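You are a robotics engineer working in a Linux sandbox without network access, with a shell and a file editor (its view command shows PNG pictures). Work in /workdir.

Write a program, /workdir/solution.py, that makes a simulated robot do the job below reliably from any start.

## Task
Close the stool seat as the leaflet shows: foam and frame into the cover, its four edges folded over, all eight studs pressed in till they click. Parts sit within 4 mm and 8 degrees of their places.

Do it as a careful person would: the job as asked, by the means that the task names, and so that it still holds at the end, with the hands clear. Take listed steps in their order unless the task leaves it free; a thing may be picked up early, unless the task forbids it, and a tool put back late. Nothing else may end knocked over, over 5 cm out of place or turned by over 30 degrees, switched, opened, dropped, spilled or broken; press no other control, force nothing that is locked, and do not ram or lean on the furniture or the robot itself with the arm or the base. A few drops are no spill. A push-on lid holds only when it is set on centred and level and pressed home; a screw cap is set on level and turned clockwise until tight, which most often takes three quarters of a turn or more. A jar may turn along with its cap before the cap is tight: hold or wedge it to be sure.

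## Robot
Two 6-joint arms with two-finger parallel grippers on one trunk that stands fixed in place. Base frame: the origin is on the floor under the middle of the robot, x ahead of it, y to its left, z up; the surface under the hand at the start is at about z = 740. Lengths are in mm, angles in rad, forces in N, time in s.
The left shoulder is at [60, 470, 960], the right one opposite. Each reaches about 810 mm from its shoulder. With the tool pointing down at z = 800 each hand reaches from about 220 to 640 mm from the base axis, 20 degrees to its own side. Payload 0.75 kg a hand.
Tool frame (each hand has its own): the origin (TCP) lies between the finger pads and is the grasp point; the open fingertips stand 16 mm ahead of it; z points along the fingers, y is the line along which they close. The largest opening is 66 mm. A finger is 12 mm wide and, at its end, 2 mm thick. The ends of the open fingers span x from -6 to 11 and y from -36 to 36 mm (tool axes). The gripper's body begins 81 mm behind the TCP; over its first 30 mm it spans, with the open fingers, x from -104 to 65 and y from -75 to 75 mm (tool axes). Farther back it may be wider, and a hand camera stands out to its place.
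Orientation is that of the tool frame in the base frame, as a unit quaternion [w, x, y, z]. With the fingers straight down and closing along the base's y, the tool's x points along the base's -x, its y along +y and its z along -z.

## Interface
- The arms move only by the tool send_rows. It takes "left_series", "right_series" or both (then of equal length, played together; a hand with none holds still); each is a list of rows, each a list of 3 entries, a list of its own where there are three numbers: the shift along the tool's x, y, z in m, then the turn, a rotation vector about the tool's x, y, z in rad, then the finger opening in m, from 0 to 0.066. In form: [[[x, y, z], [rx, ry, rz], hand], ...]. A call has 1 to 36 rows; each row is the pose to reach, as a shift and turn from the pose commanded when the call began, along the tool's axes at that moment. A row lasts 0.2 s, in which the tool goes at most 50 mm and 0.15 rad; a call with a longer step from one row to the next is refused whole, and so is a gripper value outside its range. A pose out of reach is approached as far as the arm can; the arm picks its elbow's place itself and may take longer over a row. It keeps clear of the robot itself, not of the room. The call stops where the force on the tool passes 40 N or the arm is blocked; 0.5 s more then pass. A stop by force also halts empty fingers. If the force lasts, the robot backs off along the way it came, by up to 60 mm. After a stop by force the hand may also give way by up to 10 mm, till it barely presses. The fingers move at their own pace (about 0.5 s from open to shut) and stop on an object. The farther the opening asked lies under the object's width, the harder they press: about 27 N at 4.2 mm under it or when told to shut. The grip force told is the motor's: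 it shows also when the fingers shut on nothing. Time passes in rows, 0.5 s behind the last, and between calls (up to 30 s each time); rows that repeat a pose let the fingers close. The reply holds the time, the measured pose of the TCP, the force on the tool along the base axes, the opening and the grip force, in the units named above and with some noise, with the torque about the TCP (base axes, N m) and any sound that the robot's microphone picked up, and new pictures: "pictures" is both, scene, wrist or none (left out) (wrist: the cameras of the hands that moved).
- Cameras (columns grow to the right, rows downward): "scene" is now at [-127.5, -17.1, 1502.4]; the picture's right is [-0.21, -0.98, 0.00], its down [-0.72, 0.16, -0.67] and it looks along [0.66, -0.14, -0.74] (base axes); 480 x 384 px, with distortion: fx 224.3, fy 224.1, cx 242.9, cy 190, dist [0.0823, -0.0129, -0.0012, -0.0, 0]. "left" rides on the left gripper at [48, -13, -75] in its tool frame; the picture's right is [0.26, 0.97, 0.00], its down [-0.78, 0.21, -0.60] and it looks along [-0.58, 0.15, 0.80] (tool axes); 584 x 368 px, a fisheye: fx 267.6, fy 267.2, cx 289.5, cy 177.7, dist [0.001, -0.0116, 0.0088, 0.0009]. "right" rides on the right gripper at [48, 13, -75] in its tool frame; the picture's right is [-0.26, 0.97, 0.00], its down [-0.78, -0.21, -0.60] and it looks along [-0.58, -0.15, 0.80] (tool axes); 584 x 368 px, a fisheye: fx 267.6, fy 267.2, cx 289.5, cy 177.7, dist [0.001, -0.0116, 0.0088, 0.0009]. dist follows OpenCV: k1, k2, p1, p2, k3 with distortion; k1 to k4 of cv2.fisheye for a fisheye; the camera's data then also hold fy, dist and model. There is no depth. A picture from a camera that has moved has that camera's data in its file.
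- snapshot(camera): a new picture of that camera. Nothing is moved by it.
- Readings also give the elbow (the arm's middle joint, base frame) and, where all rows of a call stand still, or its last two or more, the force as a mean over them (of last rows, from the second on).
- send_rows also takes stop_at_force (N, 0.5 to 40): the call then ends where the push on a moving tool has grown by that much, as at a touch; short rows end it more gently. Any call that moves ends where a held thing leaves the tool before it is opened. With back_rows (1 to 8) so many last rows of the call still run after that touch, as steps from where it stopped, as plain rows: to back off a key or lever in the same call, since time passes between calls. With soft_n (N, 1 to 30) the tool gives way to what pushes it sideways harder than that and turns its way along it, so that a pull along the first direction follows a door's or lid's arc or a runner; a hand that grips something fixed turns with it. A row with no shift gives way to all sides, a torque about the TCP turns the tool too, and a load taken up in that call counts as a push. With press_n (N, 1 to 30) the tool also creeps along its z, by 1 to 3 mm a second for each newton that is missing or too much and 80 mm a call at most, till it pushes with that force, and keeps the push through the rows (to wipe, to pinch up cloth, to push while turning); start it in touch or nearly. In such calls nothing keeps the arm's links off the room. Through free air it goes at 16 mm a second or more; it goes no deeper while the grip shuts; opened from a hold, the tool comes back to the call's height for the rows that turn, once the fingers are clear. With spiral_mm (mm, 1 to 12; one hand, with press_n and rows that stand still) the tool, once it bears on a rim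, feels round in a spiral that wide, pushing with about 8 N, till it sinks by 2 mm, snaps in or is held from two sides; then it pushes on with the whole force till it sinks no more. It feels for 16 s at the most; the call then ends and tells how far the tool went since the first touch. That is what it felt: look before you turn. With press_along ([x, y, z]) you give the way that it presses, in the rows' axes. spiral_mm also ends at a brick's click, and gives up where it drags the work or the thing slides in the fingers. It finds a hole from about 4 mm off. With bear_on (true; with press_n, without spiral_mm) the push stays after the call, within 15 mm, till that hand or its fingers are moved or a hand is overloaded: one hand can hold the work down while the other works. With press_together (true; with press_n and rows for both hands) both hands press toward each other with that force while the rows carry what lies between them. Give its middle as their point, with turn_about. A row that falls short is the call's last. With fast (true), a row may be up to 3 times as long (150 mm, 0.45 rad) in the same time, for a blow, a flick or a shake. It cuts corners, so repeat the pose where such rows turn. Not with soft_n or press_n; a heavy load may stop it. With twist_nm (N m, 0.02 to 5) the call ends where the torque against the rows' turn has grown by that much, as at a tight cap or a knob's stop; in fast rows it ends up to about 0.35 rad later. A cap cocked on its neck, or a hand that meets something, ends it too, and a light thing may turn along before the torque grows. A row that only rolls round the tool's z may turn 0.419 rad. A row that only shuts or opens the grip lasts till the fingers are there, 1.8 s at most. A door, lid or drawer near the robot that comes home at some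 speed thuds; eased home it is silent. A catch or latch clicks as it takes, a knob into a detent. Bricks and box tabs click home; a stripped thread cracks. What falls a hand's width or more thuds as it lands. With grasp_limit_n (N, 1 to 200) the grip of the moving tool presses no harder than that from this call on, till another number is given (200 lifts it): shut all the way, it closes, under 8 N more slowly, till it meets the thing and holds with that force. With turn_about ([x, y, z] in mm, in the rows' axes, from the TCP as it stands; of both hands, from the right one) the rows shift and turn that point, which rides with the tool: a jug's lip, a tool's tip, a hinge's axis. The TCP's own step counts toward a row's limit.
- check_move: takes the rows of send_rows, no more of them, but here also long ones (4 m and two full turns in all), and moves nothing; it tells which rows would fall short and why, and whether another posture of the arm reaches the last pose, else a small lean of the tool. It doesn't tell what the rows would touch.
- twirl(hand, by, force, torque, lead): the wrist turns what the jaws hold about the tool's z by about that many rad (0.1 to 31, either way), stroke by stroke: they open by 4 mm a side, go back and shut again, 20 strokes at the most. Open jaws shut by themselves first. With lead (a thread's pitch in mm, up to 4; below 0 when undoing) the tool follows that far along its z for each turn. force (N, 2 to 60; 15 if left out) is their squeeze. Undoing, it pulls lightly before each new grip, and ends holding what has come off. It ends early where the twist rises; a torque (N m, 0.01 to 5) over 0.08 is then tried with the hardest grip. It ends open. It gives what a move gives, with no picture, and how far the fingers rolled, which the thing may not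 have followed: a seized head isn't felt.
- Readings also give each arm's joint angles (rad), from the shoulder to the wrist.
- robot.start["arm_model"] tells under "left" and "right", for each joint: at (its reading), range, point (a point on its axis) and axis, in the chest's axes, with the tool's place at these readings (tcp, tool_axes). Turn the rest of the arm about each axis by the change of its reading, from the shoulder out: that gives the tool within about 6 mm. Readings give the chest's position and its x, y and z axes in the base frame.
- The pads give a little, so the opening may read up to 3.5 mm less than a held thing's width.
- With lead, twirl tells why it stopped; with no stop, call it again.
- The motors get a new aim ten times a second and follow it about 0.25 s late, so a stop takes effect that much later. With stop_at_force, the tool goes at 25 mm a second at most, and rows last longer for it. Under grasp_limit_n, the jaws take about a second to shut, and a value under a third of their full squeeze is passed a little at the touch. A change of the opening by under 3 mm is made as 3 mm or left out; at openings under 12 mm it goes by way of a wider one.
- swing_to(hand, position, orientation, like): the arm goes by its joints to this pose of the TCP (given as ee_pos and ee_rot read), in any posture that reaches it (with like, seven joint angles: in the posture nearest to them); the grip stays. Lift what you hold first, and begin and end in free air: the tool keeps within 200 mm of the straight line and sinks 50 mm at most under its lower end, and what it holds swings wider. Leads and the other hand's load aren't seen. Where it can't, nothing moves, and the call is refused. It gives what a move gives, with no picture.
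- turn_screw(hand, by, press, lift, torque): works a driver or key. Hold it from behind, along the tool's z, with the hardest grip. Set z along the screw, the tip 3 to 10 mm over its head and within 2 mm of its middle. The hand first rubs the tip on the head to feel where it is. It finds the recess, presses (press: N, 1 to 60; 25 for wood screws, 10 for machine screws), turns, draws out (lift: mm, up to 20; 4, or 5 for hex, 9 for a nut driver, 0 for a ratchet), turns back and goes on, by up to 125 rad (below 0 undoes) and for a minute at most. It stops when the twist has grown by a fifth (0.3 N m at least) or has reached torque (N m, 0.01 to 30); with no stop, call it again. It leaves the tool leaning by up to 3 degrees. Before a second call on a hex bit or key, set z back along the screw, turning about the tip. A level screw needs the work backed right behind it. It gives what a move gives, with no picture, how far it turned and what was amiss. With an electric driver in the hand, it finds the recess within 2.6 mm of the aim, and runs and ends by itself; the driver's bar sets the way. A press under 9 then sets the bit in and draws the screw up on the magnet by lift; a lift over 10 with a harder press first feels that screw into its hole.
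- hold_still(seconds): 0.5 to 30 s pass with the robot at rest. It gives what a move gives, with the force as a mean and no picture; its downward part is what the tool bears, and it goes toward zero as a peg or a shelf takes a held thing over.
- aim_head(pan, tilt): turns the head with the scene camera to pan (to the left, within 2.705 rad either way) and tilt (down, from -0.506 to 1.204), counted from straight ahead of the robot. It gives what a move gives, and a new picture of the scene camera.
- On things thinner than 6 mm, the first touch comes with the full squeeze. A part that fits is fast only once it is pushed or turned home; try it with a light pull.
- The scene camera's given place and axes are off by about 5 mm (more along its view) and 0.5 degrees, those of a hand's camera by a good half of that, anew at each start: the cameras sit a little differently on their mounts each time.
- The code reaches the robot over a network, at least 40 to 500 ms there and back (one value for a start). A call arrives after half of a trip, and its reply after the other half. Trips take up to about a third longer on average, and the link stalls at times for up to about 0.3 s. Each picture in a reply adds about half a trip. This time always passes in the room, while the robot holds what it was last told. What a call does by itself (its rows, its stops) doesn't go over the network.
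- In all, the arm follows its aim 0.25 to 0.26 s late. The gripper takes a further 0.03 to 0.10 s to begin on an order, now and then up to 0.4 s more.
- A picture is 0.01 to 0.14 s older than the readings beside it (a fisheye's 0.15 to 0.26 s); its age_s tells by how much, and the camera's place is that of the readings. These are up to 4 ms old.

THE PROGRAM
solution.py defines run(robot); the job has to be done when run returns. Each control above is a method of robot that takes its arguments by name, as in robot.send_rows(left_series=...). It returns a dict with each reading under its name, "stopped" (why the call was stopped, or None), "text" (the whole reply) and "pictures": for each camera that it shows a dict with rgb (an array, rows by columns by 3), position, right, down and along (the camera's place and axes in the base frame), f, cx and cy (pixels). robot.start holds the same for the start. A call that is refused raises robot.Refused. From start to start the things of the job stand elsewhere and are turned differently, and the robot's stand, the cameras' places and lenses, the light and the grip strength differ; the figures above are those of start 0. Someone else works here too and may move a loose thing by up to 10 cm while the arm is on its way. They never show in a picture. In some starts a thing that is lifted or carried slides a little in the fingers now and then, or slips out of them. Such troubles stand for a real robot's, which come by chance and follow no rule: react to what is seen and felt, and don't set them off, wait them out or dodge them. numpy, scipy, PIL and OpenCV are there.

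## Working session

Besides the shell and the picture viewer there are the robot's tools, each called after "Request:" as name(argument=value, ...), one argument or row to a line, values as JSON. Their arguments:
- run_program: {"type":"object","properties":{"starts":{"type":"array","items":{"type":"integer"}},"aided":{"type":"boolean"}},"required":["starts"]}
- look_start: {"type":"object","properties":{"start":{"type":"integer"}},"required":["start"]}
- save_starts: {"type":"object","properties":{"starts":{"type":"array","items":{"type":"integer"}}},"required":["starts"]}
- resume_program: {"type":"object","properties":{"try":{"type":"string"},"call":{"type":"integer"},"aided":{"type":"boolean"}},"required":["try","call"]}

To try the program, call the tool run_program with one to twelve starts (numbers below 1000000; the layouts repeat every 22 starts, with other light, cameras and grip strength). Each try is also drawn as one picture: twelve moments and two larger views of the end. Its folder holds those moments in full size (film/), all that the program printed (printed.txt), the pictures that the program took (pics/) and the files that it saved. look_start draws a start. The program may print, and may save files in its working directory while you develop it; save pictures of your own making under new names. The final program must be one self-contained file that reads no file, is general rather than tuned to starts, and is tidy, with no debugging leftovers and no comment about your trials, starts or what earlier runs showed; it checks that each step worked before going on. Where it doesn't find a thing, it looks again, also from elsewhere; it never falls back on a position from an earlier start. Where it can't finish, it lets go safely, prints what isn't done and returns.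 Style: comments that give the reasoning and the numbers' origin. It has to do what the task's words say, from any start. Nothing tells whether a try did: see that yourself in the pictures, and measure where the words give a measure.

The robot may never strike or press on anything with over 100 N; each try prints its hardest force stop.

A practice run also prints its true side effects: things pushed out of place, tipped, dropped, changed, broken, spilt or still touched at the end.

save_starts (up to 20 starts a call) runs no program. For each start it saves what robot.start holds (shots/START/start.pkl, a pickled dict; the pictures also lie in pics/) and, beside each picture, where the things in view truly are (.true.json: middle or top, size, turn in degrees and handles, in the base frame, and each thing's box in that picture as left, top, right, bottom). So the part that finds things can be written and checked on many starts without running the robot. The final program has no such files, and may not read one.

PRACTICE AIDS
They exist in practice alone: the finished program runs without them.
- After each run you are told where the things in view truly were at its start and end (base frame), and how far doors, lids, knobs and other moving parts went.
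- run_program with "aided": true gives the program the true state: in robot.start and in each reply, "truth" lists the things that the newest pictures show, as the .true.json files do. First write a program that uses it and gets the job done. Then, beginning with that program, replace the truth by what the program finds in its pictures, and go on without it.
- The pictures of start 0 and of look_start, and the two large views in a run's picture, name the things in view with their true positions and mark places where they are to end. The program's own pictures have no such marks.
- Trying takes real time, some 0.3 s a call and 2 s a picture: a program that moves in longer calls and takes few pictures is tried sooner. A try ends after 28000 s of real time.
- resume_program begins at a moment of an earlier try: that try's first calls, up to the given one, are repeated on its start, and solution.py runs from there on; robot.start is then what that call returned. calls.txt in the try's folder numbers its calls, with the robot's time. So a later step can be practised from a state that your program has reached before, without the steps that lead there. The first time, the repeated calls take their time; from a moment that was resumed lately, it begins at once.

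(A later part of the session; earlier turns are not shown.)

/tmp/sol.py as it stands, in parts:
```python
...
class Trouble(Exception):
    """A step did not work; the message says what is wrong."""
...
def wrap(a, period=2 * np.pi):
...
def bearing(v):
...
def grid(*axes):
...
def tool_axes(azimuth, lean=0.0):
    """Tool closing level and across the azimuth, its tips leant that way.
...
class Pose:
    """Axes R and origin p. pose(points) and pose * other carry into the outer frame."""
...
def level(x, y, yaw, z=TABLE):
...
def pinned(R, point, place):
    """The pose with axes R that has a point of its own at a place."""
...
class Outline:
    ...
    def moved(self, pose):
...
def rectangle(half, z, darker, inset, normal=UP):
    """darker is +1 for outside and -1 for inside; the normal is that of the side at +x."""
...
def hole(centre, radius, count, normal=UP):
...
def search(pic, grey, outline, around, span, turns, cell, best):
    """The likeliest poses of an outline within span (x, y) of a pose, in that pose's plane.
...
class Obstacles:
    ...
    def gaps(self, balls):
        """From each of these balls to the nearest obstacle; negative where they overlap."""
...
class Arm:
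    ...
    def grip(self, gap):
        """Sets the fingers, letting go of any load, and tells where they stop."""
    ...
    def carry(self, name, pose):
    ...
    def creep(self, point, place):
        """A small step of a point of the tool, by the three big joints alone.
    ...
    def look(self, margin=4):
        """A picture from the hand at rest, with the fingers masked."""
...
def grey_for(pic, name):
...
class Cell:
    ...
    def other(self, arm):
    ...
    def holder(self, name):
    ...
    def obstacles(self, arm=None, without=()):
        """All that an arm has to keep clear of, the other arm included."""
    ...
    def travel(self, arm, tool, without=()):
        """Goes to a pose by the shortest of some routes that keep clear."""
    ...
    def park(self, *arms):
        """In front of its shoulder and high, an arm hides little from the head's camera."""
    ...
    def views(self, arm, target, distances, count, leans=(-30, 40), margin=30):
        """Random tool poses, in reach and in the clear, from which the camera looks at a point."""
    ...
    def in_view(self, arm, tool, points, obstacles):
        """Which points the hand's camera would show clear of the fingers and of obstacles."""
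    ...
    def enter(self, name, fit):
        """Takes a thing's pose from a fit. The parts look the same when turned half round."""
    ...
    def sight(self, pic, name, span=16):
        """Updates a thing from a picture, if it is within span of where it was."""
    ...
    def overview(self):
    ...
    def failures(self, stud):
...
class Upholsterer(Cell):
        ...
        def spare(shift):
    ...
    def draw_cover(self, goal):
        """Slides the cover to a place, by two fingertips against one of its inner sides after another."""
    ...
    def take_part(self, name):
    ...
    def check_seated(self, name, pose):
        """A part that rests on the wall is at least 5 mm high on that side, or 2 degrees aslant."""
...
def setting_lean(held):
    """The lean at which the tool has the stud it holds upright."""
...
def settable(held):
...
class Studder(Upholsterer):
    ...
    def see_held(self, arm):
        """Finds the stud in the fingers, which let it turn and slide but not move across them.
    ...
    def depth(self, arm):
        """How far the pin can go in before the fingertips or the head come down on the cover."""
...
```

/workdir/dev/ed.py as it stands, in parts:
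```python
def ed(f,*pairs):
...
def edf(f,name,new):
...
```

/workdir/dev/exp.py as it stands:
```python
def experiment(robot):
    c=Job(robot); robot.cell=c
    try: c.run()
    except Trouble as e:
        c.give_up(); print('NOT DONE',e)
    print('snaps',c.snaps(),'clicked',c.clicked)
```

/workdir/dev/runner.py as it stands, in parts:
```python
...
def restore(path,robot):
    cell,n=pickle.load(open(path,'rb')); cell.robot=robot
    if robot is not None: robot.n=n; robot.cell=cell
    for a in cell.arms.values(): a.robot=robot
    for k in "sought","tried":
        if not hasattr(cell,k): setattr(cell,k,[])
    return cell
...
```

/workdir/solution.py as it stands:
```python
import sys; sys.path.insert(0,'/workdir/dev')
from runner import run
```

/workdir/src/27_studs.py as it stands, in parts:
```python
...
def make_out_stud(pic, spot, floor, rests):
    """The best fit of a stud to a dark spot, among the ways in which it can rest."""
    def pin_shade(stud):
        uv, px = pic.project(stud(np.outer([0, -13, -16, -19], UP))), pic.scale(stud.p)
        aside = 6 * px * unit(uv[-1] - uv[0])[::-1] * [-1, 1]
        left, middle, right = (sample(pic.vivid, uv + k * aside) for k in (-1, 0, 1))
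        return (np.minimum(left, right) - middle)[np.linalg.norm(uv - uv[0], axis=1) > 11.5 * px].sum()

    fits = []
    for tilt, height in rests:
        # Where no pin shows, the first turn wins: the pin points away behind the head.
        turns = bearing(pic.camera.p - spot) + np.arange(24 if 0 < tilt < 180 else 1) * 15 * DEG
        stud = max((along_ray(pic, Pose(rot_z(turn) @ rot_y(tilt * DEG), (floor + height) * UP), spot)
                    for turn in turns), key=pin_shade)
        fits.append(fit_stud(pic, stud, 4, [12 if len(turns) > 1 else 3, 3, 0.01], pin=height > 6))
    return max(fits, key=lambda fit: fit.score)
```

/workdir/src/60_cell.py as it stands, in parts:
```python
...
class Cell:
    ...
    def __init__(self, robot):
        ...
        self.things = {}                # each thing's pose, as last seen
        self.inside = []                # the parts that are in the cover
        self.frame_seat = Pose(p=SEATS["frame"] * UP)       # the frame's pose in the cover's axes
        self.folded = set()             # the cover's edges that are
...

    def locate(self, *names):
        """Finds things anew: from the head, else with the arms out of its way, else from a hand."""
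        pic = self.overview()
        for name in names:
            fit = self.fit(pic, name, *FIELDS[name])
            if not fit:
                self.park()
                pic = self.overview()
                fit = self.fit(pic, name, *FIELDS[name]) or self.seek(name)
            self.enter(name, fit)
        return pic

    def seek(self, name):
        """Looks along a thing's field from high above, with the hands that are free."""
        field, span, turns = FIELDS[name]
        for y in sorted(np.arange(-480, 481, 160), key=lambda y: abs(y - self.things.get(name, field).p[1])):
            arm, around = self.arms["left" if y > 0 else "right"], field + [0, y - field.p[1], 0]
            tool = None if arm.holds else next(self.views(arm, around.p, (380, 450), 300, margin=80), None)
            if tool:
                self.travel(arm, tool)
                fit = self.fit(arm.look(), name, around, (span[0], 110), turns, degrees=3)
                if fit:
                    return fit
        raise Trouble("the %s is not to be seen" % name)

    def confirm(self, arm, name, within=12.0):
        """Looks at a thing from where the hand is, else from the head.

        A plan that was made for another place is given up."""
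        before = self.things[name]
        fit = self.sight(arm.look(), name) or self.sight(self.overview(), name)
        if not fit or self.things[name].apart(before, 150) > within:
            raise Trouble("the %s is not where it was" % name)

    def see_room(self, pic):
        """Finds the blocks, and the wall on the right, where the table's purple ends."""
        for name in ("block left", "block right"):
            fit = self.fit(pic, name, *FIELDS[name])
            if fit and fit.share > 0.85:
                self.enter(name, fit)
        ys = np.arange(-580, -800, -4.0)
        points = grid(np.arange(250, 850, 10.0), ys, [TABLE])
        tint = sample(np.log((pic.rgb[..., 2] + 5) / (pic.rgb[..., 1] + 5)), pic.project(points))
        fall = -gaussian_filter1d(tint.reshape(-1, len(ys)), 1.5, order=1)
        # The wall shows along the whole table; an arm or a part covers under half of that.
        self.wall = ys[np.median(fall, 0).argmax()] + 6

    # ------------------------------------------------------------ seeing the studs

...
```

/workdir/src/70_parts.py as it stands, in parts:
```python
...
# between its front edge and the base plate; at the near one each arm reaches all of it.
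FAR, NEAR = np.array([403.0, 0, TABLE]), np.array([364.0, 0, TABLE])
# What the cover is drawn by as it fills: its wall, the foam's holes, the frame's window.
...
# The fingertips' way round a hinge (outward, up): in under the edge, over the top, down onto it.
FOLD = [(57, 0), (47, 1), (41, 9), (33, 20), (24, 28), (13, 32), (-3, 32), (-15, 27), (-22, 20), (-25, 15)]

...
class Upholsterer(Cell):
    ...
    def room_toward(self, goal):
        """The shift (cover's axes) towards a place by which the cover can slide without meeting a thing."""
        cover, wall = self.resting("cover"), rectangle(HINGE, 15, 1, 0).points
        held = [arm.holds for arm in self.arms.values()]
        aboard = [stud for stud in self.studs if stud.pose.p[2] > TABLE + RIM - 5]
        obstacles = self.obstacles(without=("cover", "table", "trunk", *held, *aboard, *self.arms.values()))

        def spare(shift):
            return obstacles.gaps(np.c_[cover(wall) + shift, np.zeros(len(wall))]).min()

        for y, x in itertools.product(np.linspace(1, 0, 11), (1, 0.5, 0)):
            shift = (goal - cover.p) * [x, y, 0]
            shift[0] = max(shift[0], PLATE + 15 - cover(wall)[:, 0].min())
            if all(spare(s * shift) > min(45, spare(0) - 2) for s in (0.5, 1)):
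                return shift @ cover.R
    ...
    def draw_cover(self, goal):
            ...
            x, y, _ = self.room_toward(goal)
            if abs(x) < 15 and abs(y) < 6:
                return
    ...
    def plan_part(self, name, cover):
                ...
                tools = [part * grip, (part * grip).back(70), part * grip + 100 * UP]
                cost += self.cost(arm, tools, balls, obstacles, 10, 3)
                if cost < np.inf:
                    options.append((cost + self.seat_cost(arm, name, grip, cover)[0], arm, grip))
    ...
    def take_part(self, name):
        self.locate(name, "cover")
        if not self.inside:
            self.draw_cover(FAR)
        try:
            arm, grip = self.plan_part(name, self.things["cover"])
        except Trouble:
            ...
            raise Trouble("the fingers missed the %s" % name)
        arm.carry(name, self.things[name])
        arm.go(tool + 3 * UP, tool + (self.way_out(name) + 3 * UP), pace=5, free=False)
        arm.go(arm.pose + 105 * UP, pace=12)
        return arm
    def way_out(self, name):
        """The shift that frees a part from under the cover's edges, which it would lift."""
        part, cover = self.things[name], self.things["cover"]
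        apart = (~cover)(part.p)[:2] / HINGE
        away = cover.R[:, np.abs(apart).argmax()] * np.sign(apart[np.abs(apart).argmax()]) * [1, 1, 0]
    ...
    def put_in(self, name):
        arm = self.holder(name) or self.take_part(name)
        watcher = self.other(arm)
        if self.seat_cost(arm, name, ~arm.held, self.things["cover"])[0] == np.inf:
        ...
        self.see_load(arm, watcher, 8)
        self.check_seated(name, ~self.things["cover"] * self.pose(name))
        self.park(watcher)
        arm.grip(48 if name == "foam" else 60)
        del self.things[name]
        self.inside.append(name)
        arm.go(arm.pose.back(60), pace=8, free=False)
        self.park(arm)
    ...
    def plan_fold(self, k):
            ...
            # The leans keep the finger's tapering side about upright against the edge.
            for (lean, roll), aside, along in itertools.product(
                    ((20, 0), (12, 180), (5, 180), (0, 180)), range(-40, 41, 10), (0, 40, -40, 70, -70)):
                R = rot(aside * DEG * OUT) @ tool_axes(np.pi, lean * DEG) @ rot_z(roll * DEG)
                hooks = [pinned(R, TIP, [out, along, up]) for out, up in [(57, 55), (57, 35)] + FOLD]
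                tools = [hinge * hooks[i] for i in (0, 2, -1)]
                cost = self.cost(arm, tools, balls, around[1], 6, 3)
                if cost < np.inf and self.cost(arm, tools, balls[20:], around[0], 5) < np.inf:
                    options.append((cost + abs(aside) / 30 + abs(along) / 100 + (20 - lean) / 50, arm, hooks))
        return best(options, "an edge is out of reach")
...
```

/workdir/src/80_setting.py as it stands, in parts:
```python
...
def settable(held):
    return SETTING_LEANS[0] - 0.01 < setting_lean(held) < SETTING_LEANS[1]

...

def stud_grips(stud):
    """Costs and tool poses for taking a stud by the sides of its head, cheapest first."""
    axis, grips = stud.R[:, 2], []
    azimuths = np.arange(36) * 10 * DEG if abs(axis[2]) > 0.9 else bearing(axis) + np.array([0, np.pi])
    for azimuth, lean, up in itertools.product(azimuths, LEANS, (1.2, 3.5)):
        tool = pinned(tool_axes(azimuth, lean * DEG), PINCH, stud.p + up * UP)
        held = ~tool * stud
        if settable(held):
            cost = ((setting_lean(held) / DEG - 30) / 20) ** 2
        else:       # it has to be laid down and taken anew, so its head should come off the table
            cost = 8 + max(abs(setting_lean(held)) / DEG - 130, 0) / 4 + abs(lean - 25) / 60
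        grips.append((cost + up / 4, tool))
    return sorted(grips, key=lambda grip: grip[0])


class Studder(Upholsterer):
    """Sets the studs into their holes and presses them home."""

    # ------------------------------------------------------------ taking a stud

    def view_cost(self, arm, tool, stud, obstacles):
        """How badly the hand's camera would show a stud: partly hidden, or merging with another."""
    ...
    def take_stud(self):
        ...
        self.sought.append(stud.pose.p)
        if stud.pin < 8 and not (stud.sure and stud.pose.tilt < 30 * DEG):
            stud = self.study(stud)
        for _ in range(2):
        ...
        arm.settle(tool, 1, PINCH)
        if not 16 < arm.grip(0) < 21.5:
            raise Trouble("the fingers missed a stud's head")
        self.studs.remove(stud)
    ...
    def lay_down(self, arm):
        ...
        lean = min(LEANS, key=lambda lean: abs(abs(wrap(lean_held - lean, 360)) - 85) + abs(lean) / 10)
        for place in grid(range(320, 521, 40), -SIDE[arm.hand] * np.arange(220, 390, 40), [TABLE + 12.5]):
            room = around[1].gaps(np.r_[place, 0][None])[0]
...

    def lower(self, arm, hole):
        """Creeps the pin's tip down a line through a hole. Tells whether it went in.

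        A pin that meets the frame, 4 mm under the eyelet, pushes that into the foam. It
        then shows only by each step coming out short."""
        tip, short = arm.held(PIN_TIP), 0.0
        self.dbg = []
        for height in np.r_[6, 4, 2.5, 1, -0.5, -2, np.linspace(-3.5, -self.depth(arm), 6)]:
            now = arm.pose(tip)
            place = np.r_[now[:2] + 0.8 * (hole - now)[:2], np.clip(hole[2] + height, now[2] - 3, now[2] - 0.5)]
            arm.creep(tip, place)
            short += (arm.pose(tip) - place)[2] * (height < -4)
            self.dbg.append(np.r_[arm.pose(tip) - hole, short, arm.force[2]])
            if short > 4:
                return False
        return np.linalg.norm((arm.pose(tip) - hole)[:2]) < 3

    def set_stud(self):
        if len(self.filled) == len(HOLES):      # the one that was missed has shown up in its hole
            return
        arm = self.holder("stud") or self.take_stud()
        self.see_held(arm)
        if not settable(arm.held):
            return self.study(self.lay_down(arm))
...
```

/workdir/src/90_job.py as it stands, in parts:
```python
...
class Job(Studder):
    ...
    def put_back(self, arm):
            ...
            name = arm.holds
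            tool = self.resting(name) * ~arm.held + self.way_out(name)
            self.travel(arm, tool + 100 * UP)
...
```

```bash
cd /workdir/dev; python3 - <<'E'
from ed import *
edf('60','resting','''
    def aloft(self, name):
        """Whether a part has fallen onto something."""
        return name in self.handled and (self.things[name].tilt > 3 * DEG or self.things[name].p[2] > TABLE + 10)

    def resting(self, name):
        """A thing's last pose; if it lies on the table, made level again."""
        pose = self.things[name]
        return pose if self.aloft(name) else level(*pose.p[:2], pose.yaw)
''')
edf('60','locate','''
    def locate(self, *names):
        """Finds things anew: from the head, else with the arms out of its way, else from a hand."""
        pic = self.overview()
        for name in names:
            fit = self.fit(pic, name, *FIELDS[name])
            if not fit:
                self.park()
                pic = self.overview()
                fit = self.fit(pic, name, *FIELDS[name])
            if fit:
                self.enter(name, fit)
            else:
                self.seek(name)
        return pic
''')
edf('60','seek','''
    def seek(self, name):
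        """Looks along a thing's field from high above, with the hands that are free."""
        field, span, turns = FIELDS[name]
        likely = self.things.get(name, field).p[1] / (2 if name in self.handled else 1)     # on its way to the middle
        for y in sorted(np.arange(-480, 481, 120), key=lambda y: abs(y - likely)):
            arm, around = self.arms["left" if y > 0 else "right"], field + [0, y - field.p[1], 0]
            arm = self.other(arm) if arm.holds else arm
            self.park(self.other(arm))
            points, hiding = around(grid(*[range(-180, 181, 60)] * 2, [70])), self.obstacles(arm)
            tool = max(self.views(arm, around.p, (380, 480), 300, (-20, 20), 80), default=None,
                       key=lambda tool: self.in_view(arm, tool, points, hiding).sum())
            if tool is None:
                continue
            arm.grip(66)
            self.travel(arm, tool)
            pic = arm.look()
            if name in SEATS:
                fit = self.fit_fallen(pic, name, around, (span[0], 110))
            else:
                fit = self.fit(pic, name, around, (span[0], 110), turns, degrees=3)
            if fit:
                self.enter(name, fit)
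                return pic
        raise Trouble("the %s is not to be seen" % name)

    def fit_fallen(self, pic, name, around, span):
        """Searches for a part that may lie aslant, and as high as on the cover's open edges."""
        outline, grey, fits = self.outline(name), grey_for(pic, name), []
        for height in 0, 30, 60:
            for guess in search(pic, grey, outline, around + height * UP, span, np.arange(0, 180, 5) * DEG, 5.0, 3):
                fits += [Fit(pic, grey, outline, guess * Pose(rot([x, y, 0])), (16, 12, 9, 6, 4, 3, 2, 2), 25, [12, 12, 4])
                         for x, y in np.vstack([[0, 0], 15 * DEG * RING[::3]])]
        fit = max(fits, key=lambda fit: fit.count)
        return fit if fit.share > 0.7 and fit.count > 0.45 * len(outline.points) else None
''')
ed('60','''        self.inside = []                # the parts that are in the cover
''','''        self.handled = set()            # the parts that have been lifted, and so may have fallen
        self.inside = []                # the parts that are in the cover
''')
ed('70','''FAR, NEAR = np.array([403.0, 0, TABLE]), np.array([364.0, 0, TABLE])''','''FAR, NEAR = np.array([406.0, 0, TABLE]), np.array([367.0, 0, TABLE])''',
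'''        cover, wall = self.resting("cover"), rectangle(HINGE, 15, 1, 0).points
''','''        cover = self.resting("cover")
        wall = rectangle(HINGE, 15, 1, 0).moved(cover)
        # Room for the fingers is kept at its sides; its back is drawn off again later.
        margins = np.where(wall.darker[:, 0] > 0.9, 10, 45)
''',
'''            return obstacles.gaps(np.c_[cover(wall) + shift, np.zeros(len(wall))]).min()
''','''            return obstacles.gaps(np.c_[wall.points + shift, margins]).min()
''',
'''PLATE + 15 - cover(wall)[:, 0].min())
            if all(spare(s * shift) > min(45, spare(0) - 2) for s in (0.5, 1)):''','''PLATE + 15 - wall.points[:, 0].min())
            if all(spare(s * shift) > min(0, spare(0) - 2) for s in (0.5, 1)):''',
'''            if abs(x) < 15 and abs(y) < 6:''','''            if abs(x) < 15 and abs(y) < 6:''',
'''        self.locate(name, "cover")
        if not self.inside:
            self.draw_cover(FAR)
        try:
''','''        try:
''',
'''        arm.carry(name, self.things[name])
''','''        arm.carry(name, self.things[name])
        self.handled.add(name)
''',
'''        part, cover = self.things[name], self.things["cover"]
        apart''','''        if self.aloft(name):
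            return np.zeros(3)
        part, cover = self.things[name], self.things["cover"]
        apart''',
'''        arm = self.holder(name) or self.take_part(name)
        watcher''','''        if name not in self.handled:
            self.locate(name, "cover")
            if not self.inside:
                self.draw_cover(FAR)
        elif not self.holder(name):
            self.sight(self.seek(name), "cover", 30)
            if self.seated(name):       # it has fallen right into its place
                return self.leave_in(name)
        arm = self.holder(name) or self.take_part(name)
        watcher''',
'''        self.check_seated(name, ~self.things["cover"] * self.pose(name))
''','''        if not self.seated(name):
            raise Trouble("the %s has not gone right into the cover" % name)
''',
'''        del self.things[name]
        self.inside.append(name)
''','''        self.leave_in(name)
''',
'''                cost += self.cost(arm, tools, balls, obstacles, 10, 3)
''','''                cost += min(self.cost(arm, tools, balls, obstacles, 10, 3),
                            self.cost(arm, tools, balls, obstacles, 5, -4) + 10)    # the open edges give way
''',
'''                hooks = [pinned(R, TIP, [out, along, up]) for out, up in [(57, 55), (57, 35)] + FOLD]
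''','''                hooks = [pinned(R, TIP, [out, along, up]) for out, up in [(wide, 55), (wide, 35), (wide, 0)] + FOLD]
''',
'''            for (lean, roll), aside, along in itertools.product(
                    ((20, 0), (12, 180), (5, 180), (0, 180)), range(-40, 41, 10), (0, 40, -40, 70, -70)):
''','''            # They come down 18 mm outside it, or 11 where there is no more room.
            for (lean, roll), aside, along, wide in itertools.product(
                    ((20, 0), (12, 180), (5, 180), (0, 180)), range(-40, 41, 10), (0, 40, -40, 70, -70), (57, 50)):
''',
'''options.append((cost + abs(aside) / 30 + abs(along) / 100 + (20 - lean) / 50, arm, hooks))''','''cost += abs(aside) / 30 + abs(along) / 100 + (20 - lean) / 50 + (57 - wide) / 4
                    options.append((cost, arm, hooks))''',
'''FOLD = [(57, 0), (47, 1)''','''FOLD = [(47, 1)''',
)
edf('70','check_seated','''
    def seated(self, name):
        """A frame that rests on the wall is at least 5 mm high on that side; the foam would be 45."""
        pose = ~self.things["cover"] * self.pose(name)
        return (np.abs(pose.p[:2]).max() < 5 and pose.tilt < 3 * DEG and abs(wrap(pose.yaw, np.pi)) < 4 * DEG
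                and pose.p[2] < SEATS[name] + (3 if name == "frame" else 8))

    def leave_in(self, name):
        del self.things[name]
        self.inside.append(name)
''')
ed('90','''        held = [arm.holds for arm in self.arms.values()]
        try:
            self.locate(*(name for name in PARTS if name in self.things and name not in held))
''','''        try:
            self.locate(*(name for name in PARTS if name in self.things and name not in self.handled))
''','''tool = self.resting(name) * ~arm.held''','''tool = self.things[name] * ~arm.held''')
edf('80','lower','''
    def lower(self, arm, hole):
        """Creeps the pin's tip down a line through a hole. Tells whether it went in.

        A pin that meets the frame, 4 mm under the eyelet, pushes that into the foam, at about
        1.2 N a millimetre. That shows by steps that come out short, and by the force's rise;
        friction alone accounts for up to 4 mm and 3 N."""
        tip, short, forces = arm.held(PIN_TIP), 0.0, []
        self.dbg = []
        for height in np.r_[6, 4, 2.5, 1, -0.5, -2, np.linspace(-3.5, -self.depth(arm), 6)]:
            now = arm.pose(tip)
            place = np.r_[now[:2] + 0.8 * (hole - now)[:2], np.clip(hole[2] + height, now[2] - 3, now[2] - 0.5)]
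            arm.creep(tip, place)
            short += (arm.pose(tip) - place)[2] * (height < -4)
            forces.append(arm.force[2])
            self.dbg.append(np.r_[arm.pose(tip) - hole, short, arm.force[2]])
            if short + 0.7 * (forces[-1] - np.median(forces[:7])) > 7:
                return False
        return np.linalg.norm((arm.pose(tip) - hole)[:2]) < 3
''')
edf('80','stud_grips','''
def stud_grips(stud):
    """Costs and tool poses for taking a stud, cheapest first.

    It is taken by the sides of its head. One that lies awkwardly can also be taken
    askew, or end to end (28 mm), but only to be laid down again."""
    axis, grips = stud.R[:, 2], []
    lying = abs(axis[2]) < 0.9
    skews = [0, 15, -15, 30, -30] + [90, 78, -78] * bool(abs(axis[2]) < 0.2) if lying else range(0, 180, 10)
    for skew, way, lean, up in itertools.product(skews, (0, np.pi), LEANS, (1.2, 3.5)):
        middle = stud.p - 7 * axis * (lying and abs(skew) > 45)
        tool = pinned(tool_axes(bearing(axis) * lying + way + skew * DEG, lean * DEG), PINCH, middle + up * UP)
        held = ~tool * stud
        if settable(held):
            cost = ((setting_lean(held) / DEG - 30) / 20) ** 2
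        else:       # it has to be laid down and taken anew, so its head should come off the table
            cost = 8 + abs(lean - 25) / 60 + (min(abs(skew), 35) / 5 if lying
                                              else max(abs(setting_lean(held)) / DEG - 130, 0) / 4)
        grips.append((cost + up / 4, tool))
    return sorted(grips, key=lambda grip: grip[0])
''')
ed('80','''    return SETTING_LEANS[0] - 0.01 < setting_lean(held) < SETTING_LEANS[1]''','''    return abs(held.R[1, 2]) < 0.2 and SETTING_LEANS[0] - 0.01 < setting_lean(held) < SETTING_LEANS[1]''',
'''        if stud.pin < 8 and not (stud.sure and stud.pose.tilt < 30 * DEG):
''','''        if self.failures(stud) > 1 or stud.pin < 8 and not (stud.sure and stud.pose.tilt < 30 * DEG):
''',
'''        if not 16 < arm.grip(0) < 21.5:
''','''        if not 16 < arm.grip(0) < (21.5 if settable(~tool * stud.pose) else 30):
''',
'''        self.see_held(arm)
        if not settable''','''        if abs(arm.held.R[1, 2]) < 0.2:
            self.see_held(arm)
        if not settable''',
'''        for place in grid(''','''        for place in grid(''')
ed('27','''    return max(fits, key=lambda fit: fit.score)
''','''        fits[-1].score -= 5 * (tilt == 62)      # it barely balances so
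    return max(fits, key=lambda fit: fit.score)
''')
E
grep -n "abs(x) < 15\|abs(y) < 6" ../src/70*; sed -i 's/for k in "sought","tried":/if not hasattr(cell,"handled"): cell.handled=set()\n    for k in "sought","tried":/' runner.py
```

```text
70:            if abs(x) < 15 and abs(y) < 6:
72:            k = 1 + 2 * (y < 0) if abs(x) < 15 or y * self.things["cover"].R[0, 1] < -20 else 2 * (x < 0)
```

```bash
cd /workdir; wc -l src/*.py; ls dev runs | tail -80; cat dev/exp.py; cat dev/build.py
```

```text
   231 src/10_geometry.py
   151 src/20_edges.py
    79 src/25_shapes.py
    97 src/27_studs.py
   119 src/30_map.py
    91 src/40_room.py
   198 src/50_arm.py
   520 src/60_cell.py
   321 src/70_parts.py
   383 src/80_setting.py
    97 src/90_job.py
  2287 total

runs:
002_start1
003_start3
004_start3
005_start3
006_start3
006_start7
007_start14
008_start14
009_start0
009_start3
010_start0
011_start3
012_start3
013_start3
014_start3
015_start3
016_start3
017_start3
018_start3
019_start3
020_start3
021_start3
022_start3
023_start3
024_start3
025_start3
026_start3
027_start3
028_start3
029_start3
030_start3
031_start3
032_start3
033_start3
034_start3
035_start3
036_start3
037_start3
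038_start3
039_start19
039_start6
039_start8
039_start9
040_start3
041_start3
042_start3
043_start3
044_start3
045_start3
046_start3
047_start3
048_start3
049_start3
050_start3
051_start3
052_start3
053_start3
054_start3
055_start0
055_start1
056_start1
056_start19
056_start5
056_start6
056_start8
056_start9
057_start1
057_start10
057_start11
057_start15
057_start17
057_start19
057_start2
057_start4
057_start5
057_start6
057_start7
057_start9
def experiment(robot):
    c=Job(robot); robot.cell=c
    try: c.run()
    except Trouble as e:
        c.give_up(); print('NOT DONE',e)
    print('snaps',c.snaps(),'clicked',c.clicked)
# concatenates src/*.py into one file
import glob,sys
parts=[open(f).read().strip('\n') for f in sorted(glob.glob('/workdir/src/*.py'))]
s='\n\n\n'.join(parts)+'\n'
s=''.join(l for l in s.splitlines(True) if 'self.dbg' not in l)
open(sys.argv[1] if len(sys.argv)>1 else '/workdir/solution.py','w').write(s); print(s.count('\n'),'lines')
```

```bash
cd /workdir; cat src/10_geometry.py src/20_edges.py src/25_shapes.py
```

```text
import itertools

import cv2
import numpy as np
from scipy.ndimage import gaussian_filter1d
from scipy.spatial.distance import cdist
from scipy.spatial.transform import Rotation

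DEG = np.pi / 180
TABLE = 740.0
UP = np.array([0.0, 0.0, 1.0])


class Trouble(Exception):
    """A step did not work; the message says what is wrong."""


# ---------------------------------------------------------------- geometry

def rot_y(a):
    c, s = np.cos(a), np.sin(a)
    return np.array([[c, 0, s], [0, 1, 0], [-s, 0, c]])


def rot_z(a):
    c, s = np.cos(a), np.sin(a)
    return np.array([[c, -s, 0], [s, c, 0], [0, 0, 1]])


def rot(vector):
    return cv2.Rodrigues(np.asarray(vector, float))[0]


def rot_vector(R):
    return Rotation.from_matrix(R).as_rotvec()


def unit(v):
    return v / (np.linalg.norm(v, axis=-1, keepdims=True) + 1e-12)


def wrap(a, period=2 * np.pi):
    return (a + period / 2) % period - period / 2


def heading(a):
    return np.array([np.cos(a), np.sin(a), 0.0])


def bearing(v):
    return np.arctan2(v[1], v[0])


def off_ray(points, eye, target):
    return np.linalg.norm(np.cross(points - eye, unit(target - eye)), axis=-1)


def grid(*axes):
    return np.stack(np.meshgrid(*axes, indexing="ij"), -1).reshape(-1, len(axes))


def tool_axes(azimuth, lean=0.0):
    """Tool closing level and across the azimuth, its tips leant that way.

    With a positive lean the hand camera is on the low side of the hand."""
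    return rot_z(azimuth) @ rot_y(np.pi - lean)


class Pose:
    """Axes R and origin p. pose(points) and pose * other carry into the outer frame."""

    def __init__(self, R=np.eye(3), p=(0, 0, 0)):
        self.R, self.p = R, np.array(p, float)

    def __call__(self, points):
        return np.asarray(points, float) @ self.R.T + self.p

    def __mul__(self, other):
        return Pose(self.R @ other.R, self(other.p))

    def __invert__(self):
        return Pose(self.R.T, -self.p @ self.R)

    def __add__(self, shift):
        return Pose(self.R, self.p + shift)

    def back(self, distance):
        return self + -distance * self.R[:, 2]

    def toward(self, other, share):
        turn = rot(rot_vector(other.R @ self.R.T) * share)
        return Pose(turn @ self.R, self.p + (other.p - self.p) * share)

    def apart(self, other, lever):
        """The distance to another pose; a turn counts as the shift at a lever's end."""
        return np.linalg.norm(np.r_[other.p - self.p, lever * rot_vector(other.R @ self.R.T)])

    @property
    def yaw(self):
        return bearing(self.R[:, 0])

    @property
    def tilt(self):
        return np.arccos(np.clip(self.R[2, 2], -1, 1))


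def level(x, y, yaw, z=TABLE):
    return Pose(rot_z(yaw), (x, y, z))


def pinned(R, point, place):
    """The pose with axes R that has a point of its own at a place."""
    return Pose(R, place - R @ point)


# The arm, as robot.start["arm_model"] and the readings give it: base yaw,
# shoulder, elbow and a roll-pitch-roll wrist. The left arm's yaw and rolls
# count the other way round.
SIDE = {"right": 1, "left": -1}
UPPER_ARM, UPPER_BEND = np.hypot(300, 59.55), np.arctan2(59.55, 300)
FOREARM, HAND = 300.0, 199.7


def shoulder(hand):
    return np.array([60.0, -470.0 * SIDE[hand], 960.0])


def links(hand, q):
    """Elbow, wrist, TCP, tool axes and the six joint axes."""
    s = SIDE[hand]
    base = rot_z(s * q[0])
    elbow = shoulder(hand) + base @ rot_y(q[1] + UPPER_BEND)[:, 2] * UPPER_ARM
    forearm = base @ rot_y(q[1] + q[2])
    wrist = elbow + forearm[:, 2] * FOREARM
    rolled = forearm @ rot_z(s * q[3])
    R = rolled @ rot_y(q[4]) @ rot_z(s * q[5])
    axes = np.array([s * UP, base[:, 1], base[:, 1], s * forearm[:, 2],
                     rolled[:, 1], s * R[:, 2]])
    return elbow, wrist, wrist + R[:, 2] * HAND, R, axes


def forward(hand, q):
    p, R = links(hand, q)[2:4]
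    return Pose(R, p)


def jacobian(hand, q):
    """Shift of the TCP (mm) and turn (rad) for each joint, 6 x 6."""
    elbow, wrist, p, _, axes = links(hand, q)
    pivots = np.array([shoulder(hand)] * 2 + [elbow] + [wrist] * 3)
    return np.vstack([np.cross(axes, p - pivots).T, axes.T])


def inverse(hand, tool):
    """Joint angles with the elbow up and the wrist bent down, or None."""
    s = SIDE[hand]
    w = tool.p - tool.R[:, 2] * HAND - shoulder(hand)
    d = np.linalg.norm(w)
    if not 100 < d < UPPER_ARM + FOREARM - 0.5:
        return None
    yaw, slope = np.arctan2(w[1], w[0]), np.arccos(w[2] / d)
    upper = slope - np.arccos((UPPER_ARM**2 + d * d - FOREARM**2) / (2 * UPPER_ARM * d))
    fore = slope + np.arccos((FOREARM**2 + d * d - UPPER_ARM**2) / (2 * FOREARM * d))
    M = (rot_z(yaw) @ rot_y(fore)).T @ tool.R
    return np.array([s * yaw, upper - UPPER_BEND, fore - upper + UPPER_BEND,
                     s * np.arctan2(M[1, 2], M[0, 2]), np.arccos(np.clip(M[2, 2], -1, 1)),
                     s * np.arctan2(M[2, 1], -M[2, 0])])


def read_joints(reply, hand):
    """The joint readings (0.09 degree steps), refined by the finer TCP reading."""
    q = np.delete(np.array(reply[hand + "_joint angles"], float), 2)
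    J = jacobian(hand, q)[:3]
    miss = np.array(reply[hand + "_ee_pos"]) - forward(hand, q).p
    return q + J.T @ np.linalg.solve(J @ J.T + 1e4 * np.eye(3), miss)


def sample(image, uv, how=cv2.INTER_LINEAR):
    """The grey image at pixel positions uv (..., 2); 0 outside it."""
    count = uv.size // 2
    rows = np.zeros((count // 256 + 1, 256, 2), np.float32)     # remap takes no long lists
    rows.reshape(-1, 2)[:count] = uv.reshape(-1, 2)
    return cv2.remap(image, rows, None, how).ravel()[:count].reshape(uv.shape[:-1])


class Picture:
    """A picture with its lens and its camera's pose."""

    def __init__(self, name, data):
        self.name = name
        self.rgb = np.asarray(data["rgb"], np.float32)
        # Brightness plus tint (the table's purple, the webbing's green): the grey studs
        # are dark in this, while their shadows keep the colour of what they fall on.
        red, green, blue = np.moveaxis(cv2.GaussianBlur(self.rgb, (0, 0), 0.7), 2, 0)
        tint = np.minimum(np.abs((red + blue) / 2 - green) / (green + 30), 0.15)
        self.vivid = 0.5 * (self.rgb.max(2) + np.ptp(self.rgb, axis=2)) + 650 * tint
        self.fisheye = data["model"] == "fisheye"
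        self.f = np.array([data["f"], data["fy"]])
        self.c = np.array([data["cx"], data["cy"]])
        self.k = np.array(data["dist"], float)
        u, _, v = np.linalg.svd(np.array([data["right"], data["down"], data["along"]]).T)
        self.camera = self.told = Pose(u @ v, data["position"])
        self.q = self.gap = None                            # of the hand that took it
        self.free = np.ones(self.rgb.shape[:2], np.uint8)   # 0 where the robot hides the room

    def pixels(self, X):
        """Pixels of points given in the camera's axes."""
        k = self.k
        if self.fisheye:
            r = np.hypot(X[..., 0], X[..., 1]) + 1e-9
            t = np.minimum(np.arctan2(r, X[..., 2]), 1.5)
            scale = t * np.polyval([k[3], k[2], k[1], k[0], 1], t * t) / r
            return X[..., :2] * scale[..., None] * self.f + self.c
        xy = X[..., :2] / np.maximum(X[..., 2:], 1.0)
        x, y = xy[..., 0], xy[..., 1]
        r2 = np.minimum(x * x + y * y, 4.0)
        m = 1 + r2 * (k[0] + r2 * (k[1] + r2 * k[4]))
        return np.stack([x * m + 2 * k[2] * x * y + k[3] * (r2 + 2 * x * x),
                         y * m + k[2] * (r2 + 2 * y * y) + 2 * k[3] * x * y], -1) * self.f + self.c

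    def project(self, X):
        return self.pixels((~self.camera)(X))

    def scale(self, X):
        """Pixels for a millimetre at these points."""
        return self.f[0] / np.linalg.norm(X - self.camera.p, axis=-1)

    def shows(self, X):
        return sample(self.free, self.project(X), cv2.INTER_NEAREST) > 0


# ---------------------------------------------------------------- fitting outlines to pictures

class Outline:
    """Points on the edges of a thing: place, tangent, the way to the darker side, the
    normal of the face that has to be seen for the edge to count, and a part's number."""

    def __init__(self, points, tangents, darker, normals, part=-1):
        self.points, self.tangents, self.darker, self.normals = self.vectors = [
            np.broadcast_to(np.asarray(a, float), np.shape(points))
            for a in (points, tangents, darker, normals)]
        self.part = np.broadcast_to(part, len(points))

    def moved(self, pose):
        return Outline(pose(self.points), *(a @ pose.R.T for a in self.vectors[1:]), self.part)

    def only(self, keep):
        return Outline(*(a[keep] for a in self.vectors), self.part[keep])


def joined(outlines, part=None):
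    outlines = list(outlines)
    return Outline(*(np.vstack(a) for a in zip(*(o.vectors for o in outlines))),
                   np.concatenate([o.part for o in outlines]) if part is None else part)


def quarter(k):
    return Pose(rot_z(k * np.pi / 2))


def line(a, b, darker, normal=UP, step=6.0, inset=3.0):
    a, b = np.array(a, float), np.array(b, float)
    length = np.linalg.norm(b - a)
    s = np.linspace(inset, length - inset, max(2, int(length / step)))
    return Outline(a + s[:, None] * unit(b - a), unit(b - a), darker, normal)


def rectangle(half, z, darker, inset, normal=UP):
    """darker is +1 for outside and -1 for inside; the normal is that of the side at +x."""
    return joined(line([half[k % 2], -half[1 - k % 2], z], [half[k % 2], half[1 - k % 2], z],
                       [darker, 0, 0], normal, inset=inset).moved(quarter(k)) for k in range(4))


def hole(centre, radius, count, normal=UP):
    out = np.array([heading(a) for a in np.arange(count) * 2 * np.pi / count])
    return Outline(out * radius + centre, np.cross(UP, out), -out, normal)


def find_edges(pic, grey, outline, reach, free):
    """Looks across each point of an outline (camera axes) for the step to darker.

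    Gives which points are in view, which have a step, its pixel and the way across."""
    X = outline.points
    uv = pic.pixels(X)
    along = unit(pic.pixels(X + 0.5 * outline.tangents) - uv)
    across = np.stack([-along[:, 1], along[:, 0]], 1)
    across *= np.sign(((pic.pixels(X + 0.5 * outline.darker) - uv) * across).sum(1))[:, None]
    s = np.arange(-reach - 2, reach + 2.01, 0.5)
    grid = uv[:, None] + s[:, None] * across[:, None]
    profile = sum(sample(grey, grid + k * along[:, None]) for k in (-1, 0, 1)) / 3
    open_view = sample(free, grid, cv2.INTER_NEAREST) > 0
    fall = -2 * gaussian_filter1d(profile, 1.6, axis=1, order=1) * open_view
    fall[:, :3] = fall[:, -3:] = 0
    n = np.arange(len(X))
    i = (fall * np.exp(-0.5 * (s / reach) ** 2)).argmax(1)
    for _ in range(3):                      # from the weighted peak to the true one
        i = np.clip(i, 1, len(s) - 2)
        i = i + (fall[n, i + 1] > fall[n, i]) - 1 * (fall[n, i - 1] > fall[n, i])
    i = np.clip(i, 1, len(s) - 2)
    a, b, c = fall[n, i - 1], fall[n, i], fall[n, i + 1]
    offset = s[i] + 0.25 * (a - c) / np.minimum(a - 2 * b + c, -1e-6)
    seen = open_view[:, len(s) // 2] & ((unit(X) * outline.normals).sum(1) < -0.12)
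    # The grain gives slopes of 1 to 2 grey levels a pixel; real edges give over 10.
    found = seen & (b > 5) & (a > 0) & (c > 0) & (np.abs(offset) <= reach)
    return seen, found, uv + across * offset[:, None], across


class Fit:
    """Fits the pose of an outline to a picture's edges, within shrinking reaches (px).

    It may be off the expected pose by so many mm along and degrees about its own axes.
    A warp (points, part, *values) may also change its shape, by values of the sizes in `play`.
    One more number takes up the glare, by which bright faces look up to 0.5 px too large."""

    def __init__(self, pic, grey, outline, expected, reaches, mm, degrees,
                 free=None, start=None, warp=None, play=()):
        free = pic.free if free is None else free
        origin = ~pic.camera * expected
        spread = np.r_[np.broadcast_to(mm, 3), np.broadcast_to(degrees, 3) * DEG, 0.3, play]

        def pose(x):
            return origin * Pose(rot(x[3:6]), x[:3])

        def points(x):
            return pose(x)(warp(outline.points, outline.part, *x[7:]) if warp else outline.points)

        def misses(x):
            return (((pic.pixels(points(x)) - uv) * across).sum(1) + x[6])[found]

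        x = np.zeros(len(spread)) if start is None else start
        for reach in reaches:
            now = Outline(points(x), *outline.moved(pose(x)).vectors[1:])
            seen, found, uv, across = find_edges(pic, grey, now, reach, free)
            scatter = max(0.25, reach / 6)
            for _ in range(3):
                r = misses(x)
                J = np.array([misses(x + 1e-3 * e) - r for e in np.diag(spread)]).T / 1e-3
                w = 1 / (scatter**2 + r * r)                # Cauchy weights
                x = x - spread * np.linalg.solve(J.T * w @ J + np.eye(len(x)), J.T @ (w * r) + x / spread)
        self.x, self.surprise = x, ((x / spread) ** 2).sum()
        self.relative, self.pose = pose(x), pic.camera * pose(x)
        self.points, self.part, self.uv, self.across = points(x), outline.part, uv, across
        self.seen, self.good = seen, found.copy()
        self.good[found] = np.abs(misses(x)) < 0.8
        self.count = int(self.good.sum())
        self.share = self.count / max(seen.sum(), 1)


def search(pic, grey, outline, around, span, turns, cell, best):
    """The likeliest poses of an outline within span (x, y) of a pose, in that pose's plane.

    The picture is laid out as top views, one for each height in the outline, and
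    the fall in brightness across the outline is summed for every place and turn."""
    pad = int(np.abs(outline.points[:, :2]).max() * 1.42 / cell) + 2
    nx, ny = (2 * int(s / cell) + 1 for s in span)
    xs, ys = (cell * (np.arange(n + 2 * pad) - pad - n // 2) for n in (nx, ny))
    grey = cv2.GaussianBlur(grey, (0, 0), 1.5 if pic.fisheye else 0.5)
    levels = np.round(outline.points[:, 2] / 5) * 5
    falls = {}
    for z in np.unique(levels):
        uv = pic.project(around(grid(xs, ys, [z]))).reshape(len(xs), len(ys), 2)
        free = cv2.erode(sample(pic.free, uv, cv2.INTER_NEAREST), np.ones((3, 3), np.uint8))
        fall = -np.array(np.gradient(sample(grey, uv)))
        fall *= free / (np.hypot(*fall) + 12)       # all clear edges count alike
        falls[z] = [cv2.GaussianBlur(f, (0, 0), 0.9) for f in fall]
    scores = np.zeros((len(turns), nx, ny), np.float32)
    for score, turn in zip(scores, turns):
        turned = outline.moved(Pose(rot_z(turn)))
        cells = np.round(turned.points[:, :2] / cell).astype(int) + pad
        ways = unit(turned.darker[:, :2]).astype(np.float32)
        for (i, j), way, z in zip(cells[::2], ways[::2], levels[::2]):
            for k in (0, 1):
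                score += way[k] * falls[z][k][i:i + nx, j:j + ny]
    poses = []
    for _ in range(best):
        k, i, j = np.unravel_index(scores.argmax(), scores.shape)
        poses.append(around * level(xs[i + pad], ys[j + pad], turns[k], 0))
        scores[np.abs(wrap(turns - turns[k], np.pi)) < 7 * DEG,
               max(i - 3, 0):i + 4, max(j - 3, 0):j + 4] = -1e9
    return poses


# ---------------------------------------------------------------- the parts
# All sizes are measured in the hand cameras' pictures. A part's own x runs along
# its longer side, and its origin lies under its middle.

RIM = 49.0                      # height of the cover's wall, where the edges hinge
HINGE = (141.0, 126.0)          # of the short (0, 2) and the long edges (1, 3)
OPEN = 134 * DEG                # an edge as it lies at first
SEATS = {"foam": 4.0, "frame": 44.0}    # the heights at which they lie in the cover
FRAME_TOP, SEAT_TOP = 64.0, 68.0        # the frame's upper face, and a folded edge's
WINDOW = (81.0, 71.0)           # half the frame's opening; the webbing is at its bottom
SIZES = {"foam": (135, 120, 40), "frame": (136, 121, 20), "block": (90, 20, 24)}
HOLES = np.array([(x * a, y * b, 0.0) for x, y in ((70, 102), (117, 58)) for b in (1, -1) for a in (1, -1)])
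EDGE_HOLES = (4, 6), (0, 1), (5, 7), (2, 3)
OUT = np.array([1.0, 0.0, 0.0])
INSIDE = 4                      # the part number of what is not outline; the edges have 0 to 3

FOAM = joined([rectangle(SIZES["foam"], 40, 1, 14), joined([hole([x, 0, 40], 23, 32) for x in (37, -37)], INSIDE)])
FRAME_MIDDLE = joined([rectangle(WINDOW, 20, -1, 8)] + [hole(c + 20 * UP, 3.4, 8) for c in HOLES], INSIDE)
FRAME = joined([rectangle(SIZES["frame"], 20, 1, 10), FRAME_MIDDLE])
EYELET, EYELET_HOLE = (hole([0, 0, 0], radius, 40) for radius in (7.25, 4.7))
BLOCK = rectangle(SIZES["block"], 24, 1, 3)
# The leaflet is an A3 board that leans back by 30 degrees; its origin is under its front edge.
LEAFLET = joined([line([2, -210, 4], [2, 210, 4], -OUT, step=12),
                  line([150, -210, 261], [150, 210, 261], OUT, step=12),
                  line([2, 210, 4], [150, 210, 261], [0, 1, 0], step=14),
                  line([2, -210, 4], [150, -210, 261], [0, -1, 0], step=14)])
OUTLINES = {"foam": FOAM, "frame": FRAME, "block": BLOCK, "leaflet": LEAFLET}
# Weights of red, green and blue: wood is red against the table, but less blue than the cover.
COLOURS = {"cover": (0.33, 0, 0.67), "block": (1.2, 0, -0.8), "eyelet": (-1, 0, 2)}


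def frame_shifted(points, part, x, y, turn):
    return np.where((part == INSIDE)[:, None], level(x, y, turn, 0)(points), points)


def squashed(points, part, share):
    return points * [1 - share, 1, 1]


def edge_outline(k, folded):
    """Cover edge k: it rises 14 mm from the hinge, then runs 41.5 mm inward."""
    half, spacing = ((84.7, 58), (99.8, 70))[k % 2]
    if folded:      # its upper face with the eyelets' dark rings, and its fold against the table
        z = SEAT_TOP - RIM
        parts = [line([-39, -half, z], [-39, half, z], -OUT, step=8),
                 line([-1, -half - 22, z - 0.7], [-1, half + 22, z - 0.7], OUT, -OUT, step=10)]
        parts += [hole([-24, s * spacing, z + 0.2], 7.25, 16) for s in (1, -1)]
    else:           # its lower face with the mitres and the eyelets' holes
        parts = [line([-41.5, -half, 13.9], [-41.5, half, 13.9], -OUT, -UP)]
        for s in (1, -1):
            parts += [line([-41.5, s * half, 13.9], [-15.5, s * (half + 26), 13.9], [-1, s, 0], -UP, 4),
                      hole([-26.4, s * spacing, 13.9], 4.9, 10, -UP)]
    return joined(parts, k).moved(quarter(k) * Pose(rot_y(0 if folded else OPEN), [HINGE[k % 2], 0, RIM]))


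def finger_outline(gap):
    """The three edges by which the hand camera sees each fingertip, in tool axes."""
    parts = []
    for s in (1, -1):
        far, near, outer = ([x, s * (gap / 2 + y), 16] for x, y in ((-1.7, 0), (7.8, 0), (7.8, 2.3)))
        parts += [line(far, np.add(far, [-10.7, s * 2.9, -30]), [0, s, 0], -UP, 2.6, 4.5),
                  line(far, near, [0, s, -0.2], -UP, 1.5, 1.5),
                  line(outer, np.add(outer, [5.2, s * 10.5, -25]), [-1, 0, -0.5], -UP, 2.2, 4)]
    return joined(parts)


def finger_hulls(gap):
    """Corners of each finger's blade and of its root, in tool axes."""
    blade = [(x, y, 16) for x in (-1.7, 7.8) for y in (0, 2.3)]
    heel = [(x, y, -44) for x in (-23.2, 20.3) for y in (5.9, 27.4)]
    root = [(x, y, z) for x in (-24, 26) for y in (6, 44) for z in (-42, -74)]
    return [(np.array(hull, float) + [0, gap / 2, 0]) * [1, s, 1]
            for hull in (blade + heel, root) for s in (1, -1)]


TIP = np.array([3.0, 0.0, 16.0])        # midway between the fingertips' ends, in tool axes
PINCH = np.array([3.0, 0.0, 12.0])      # where they take a stud's head
```

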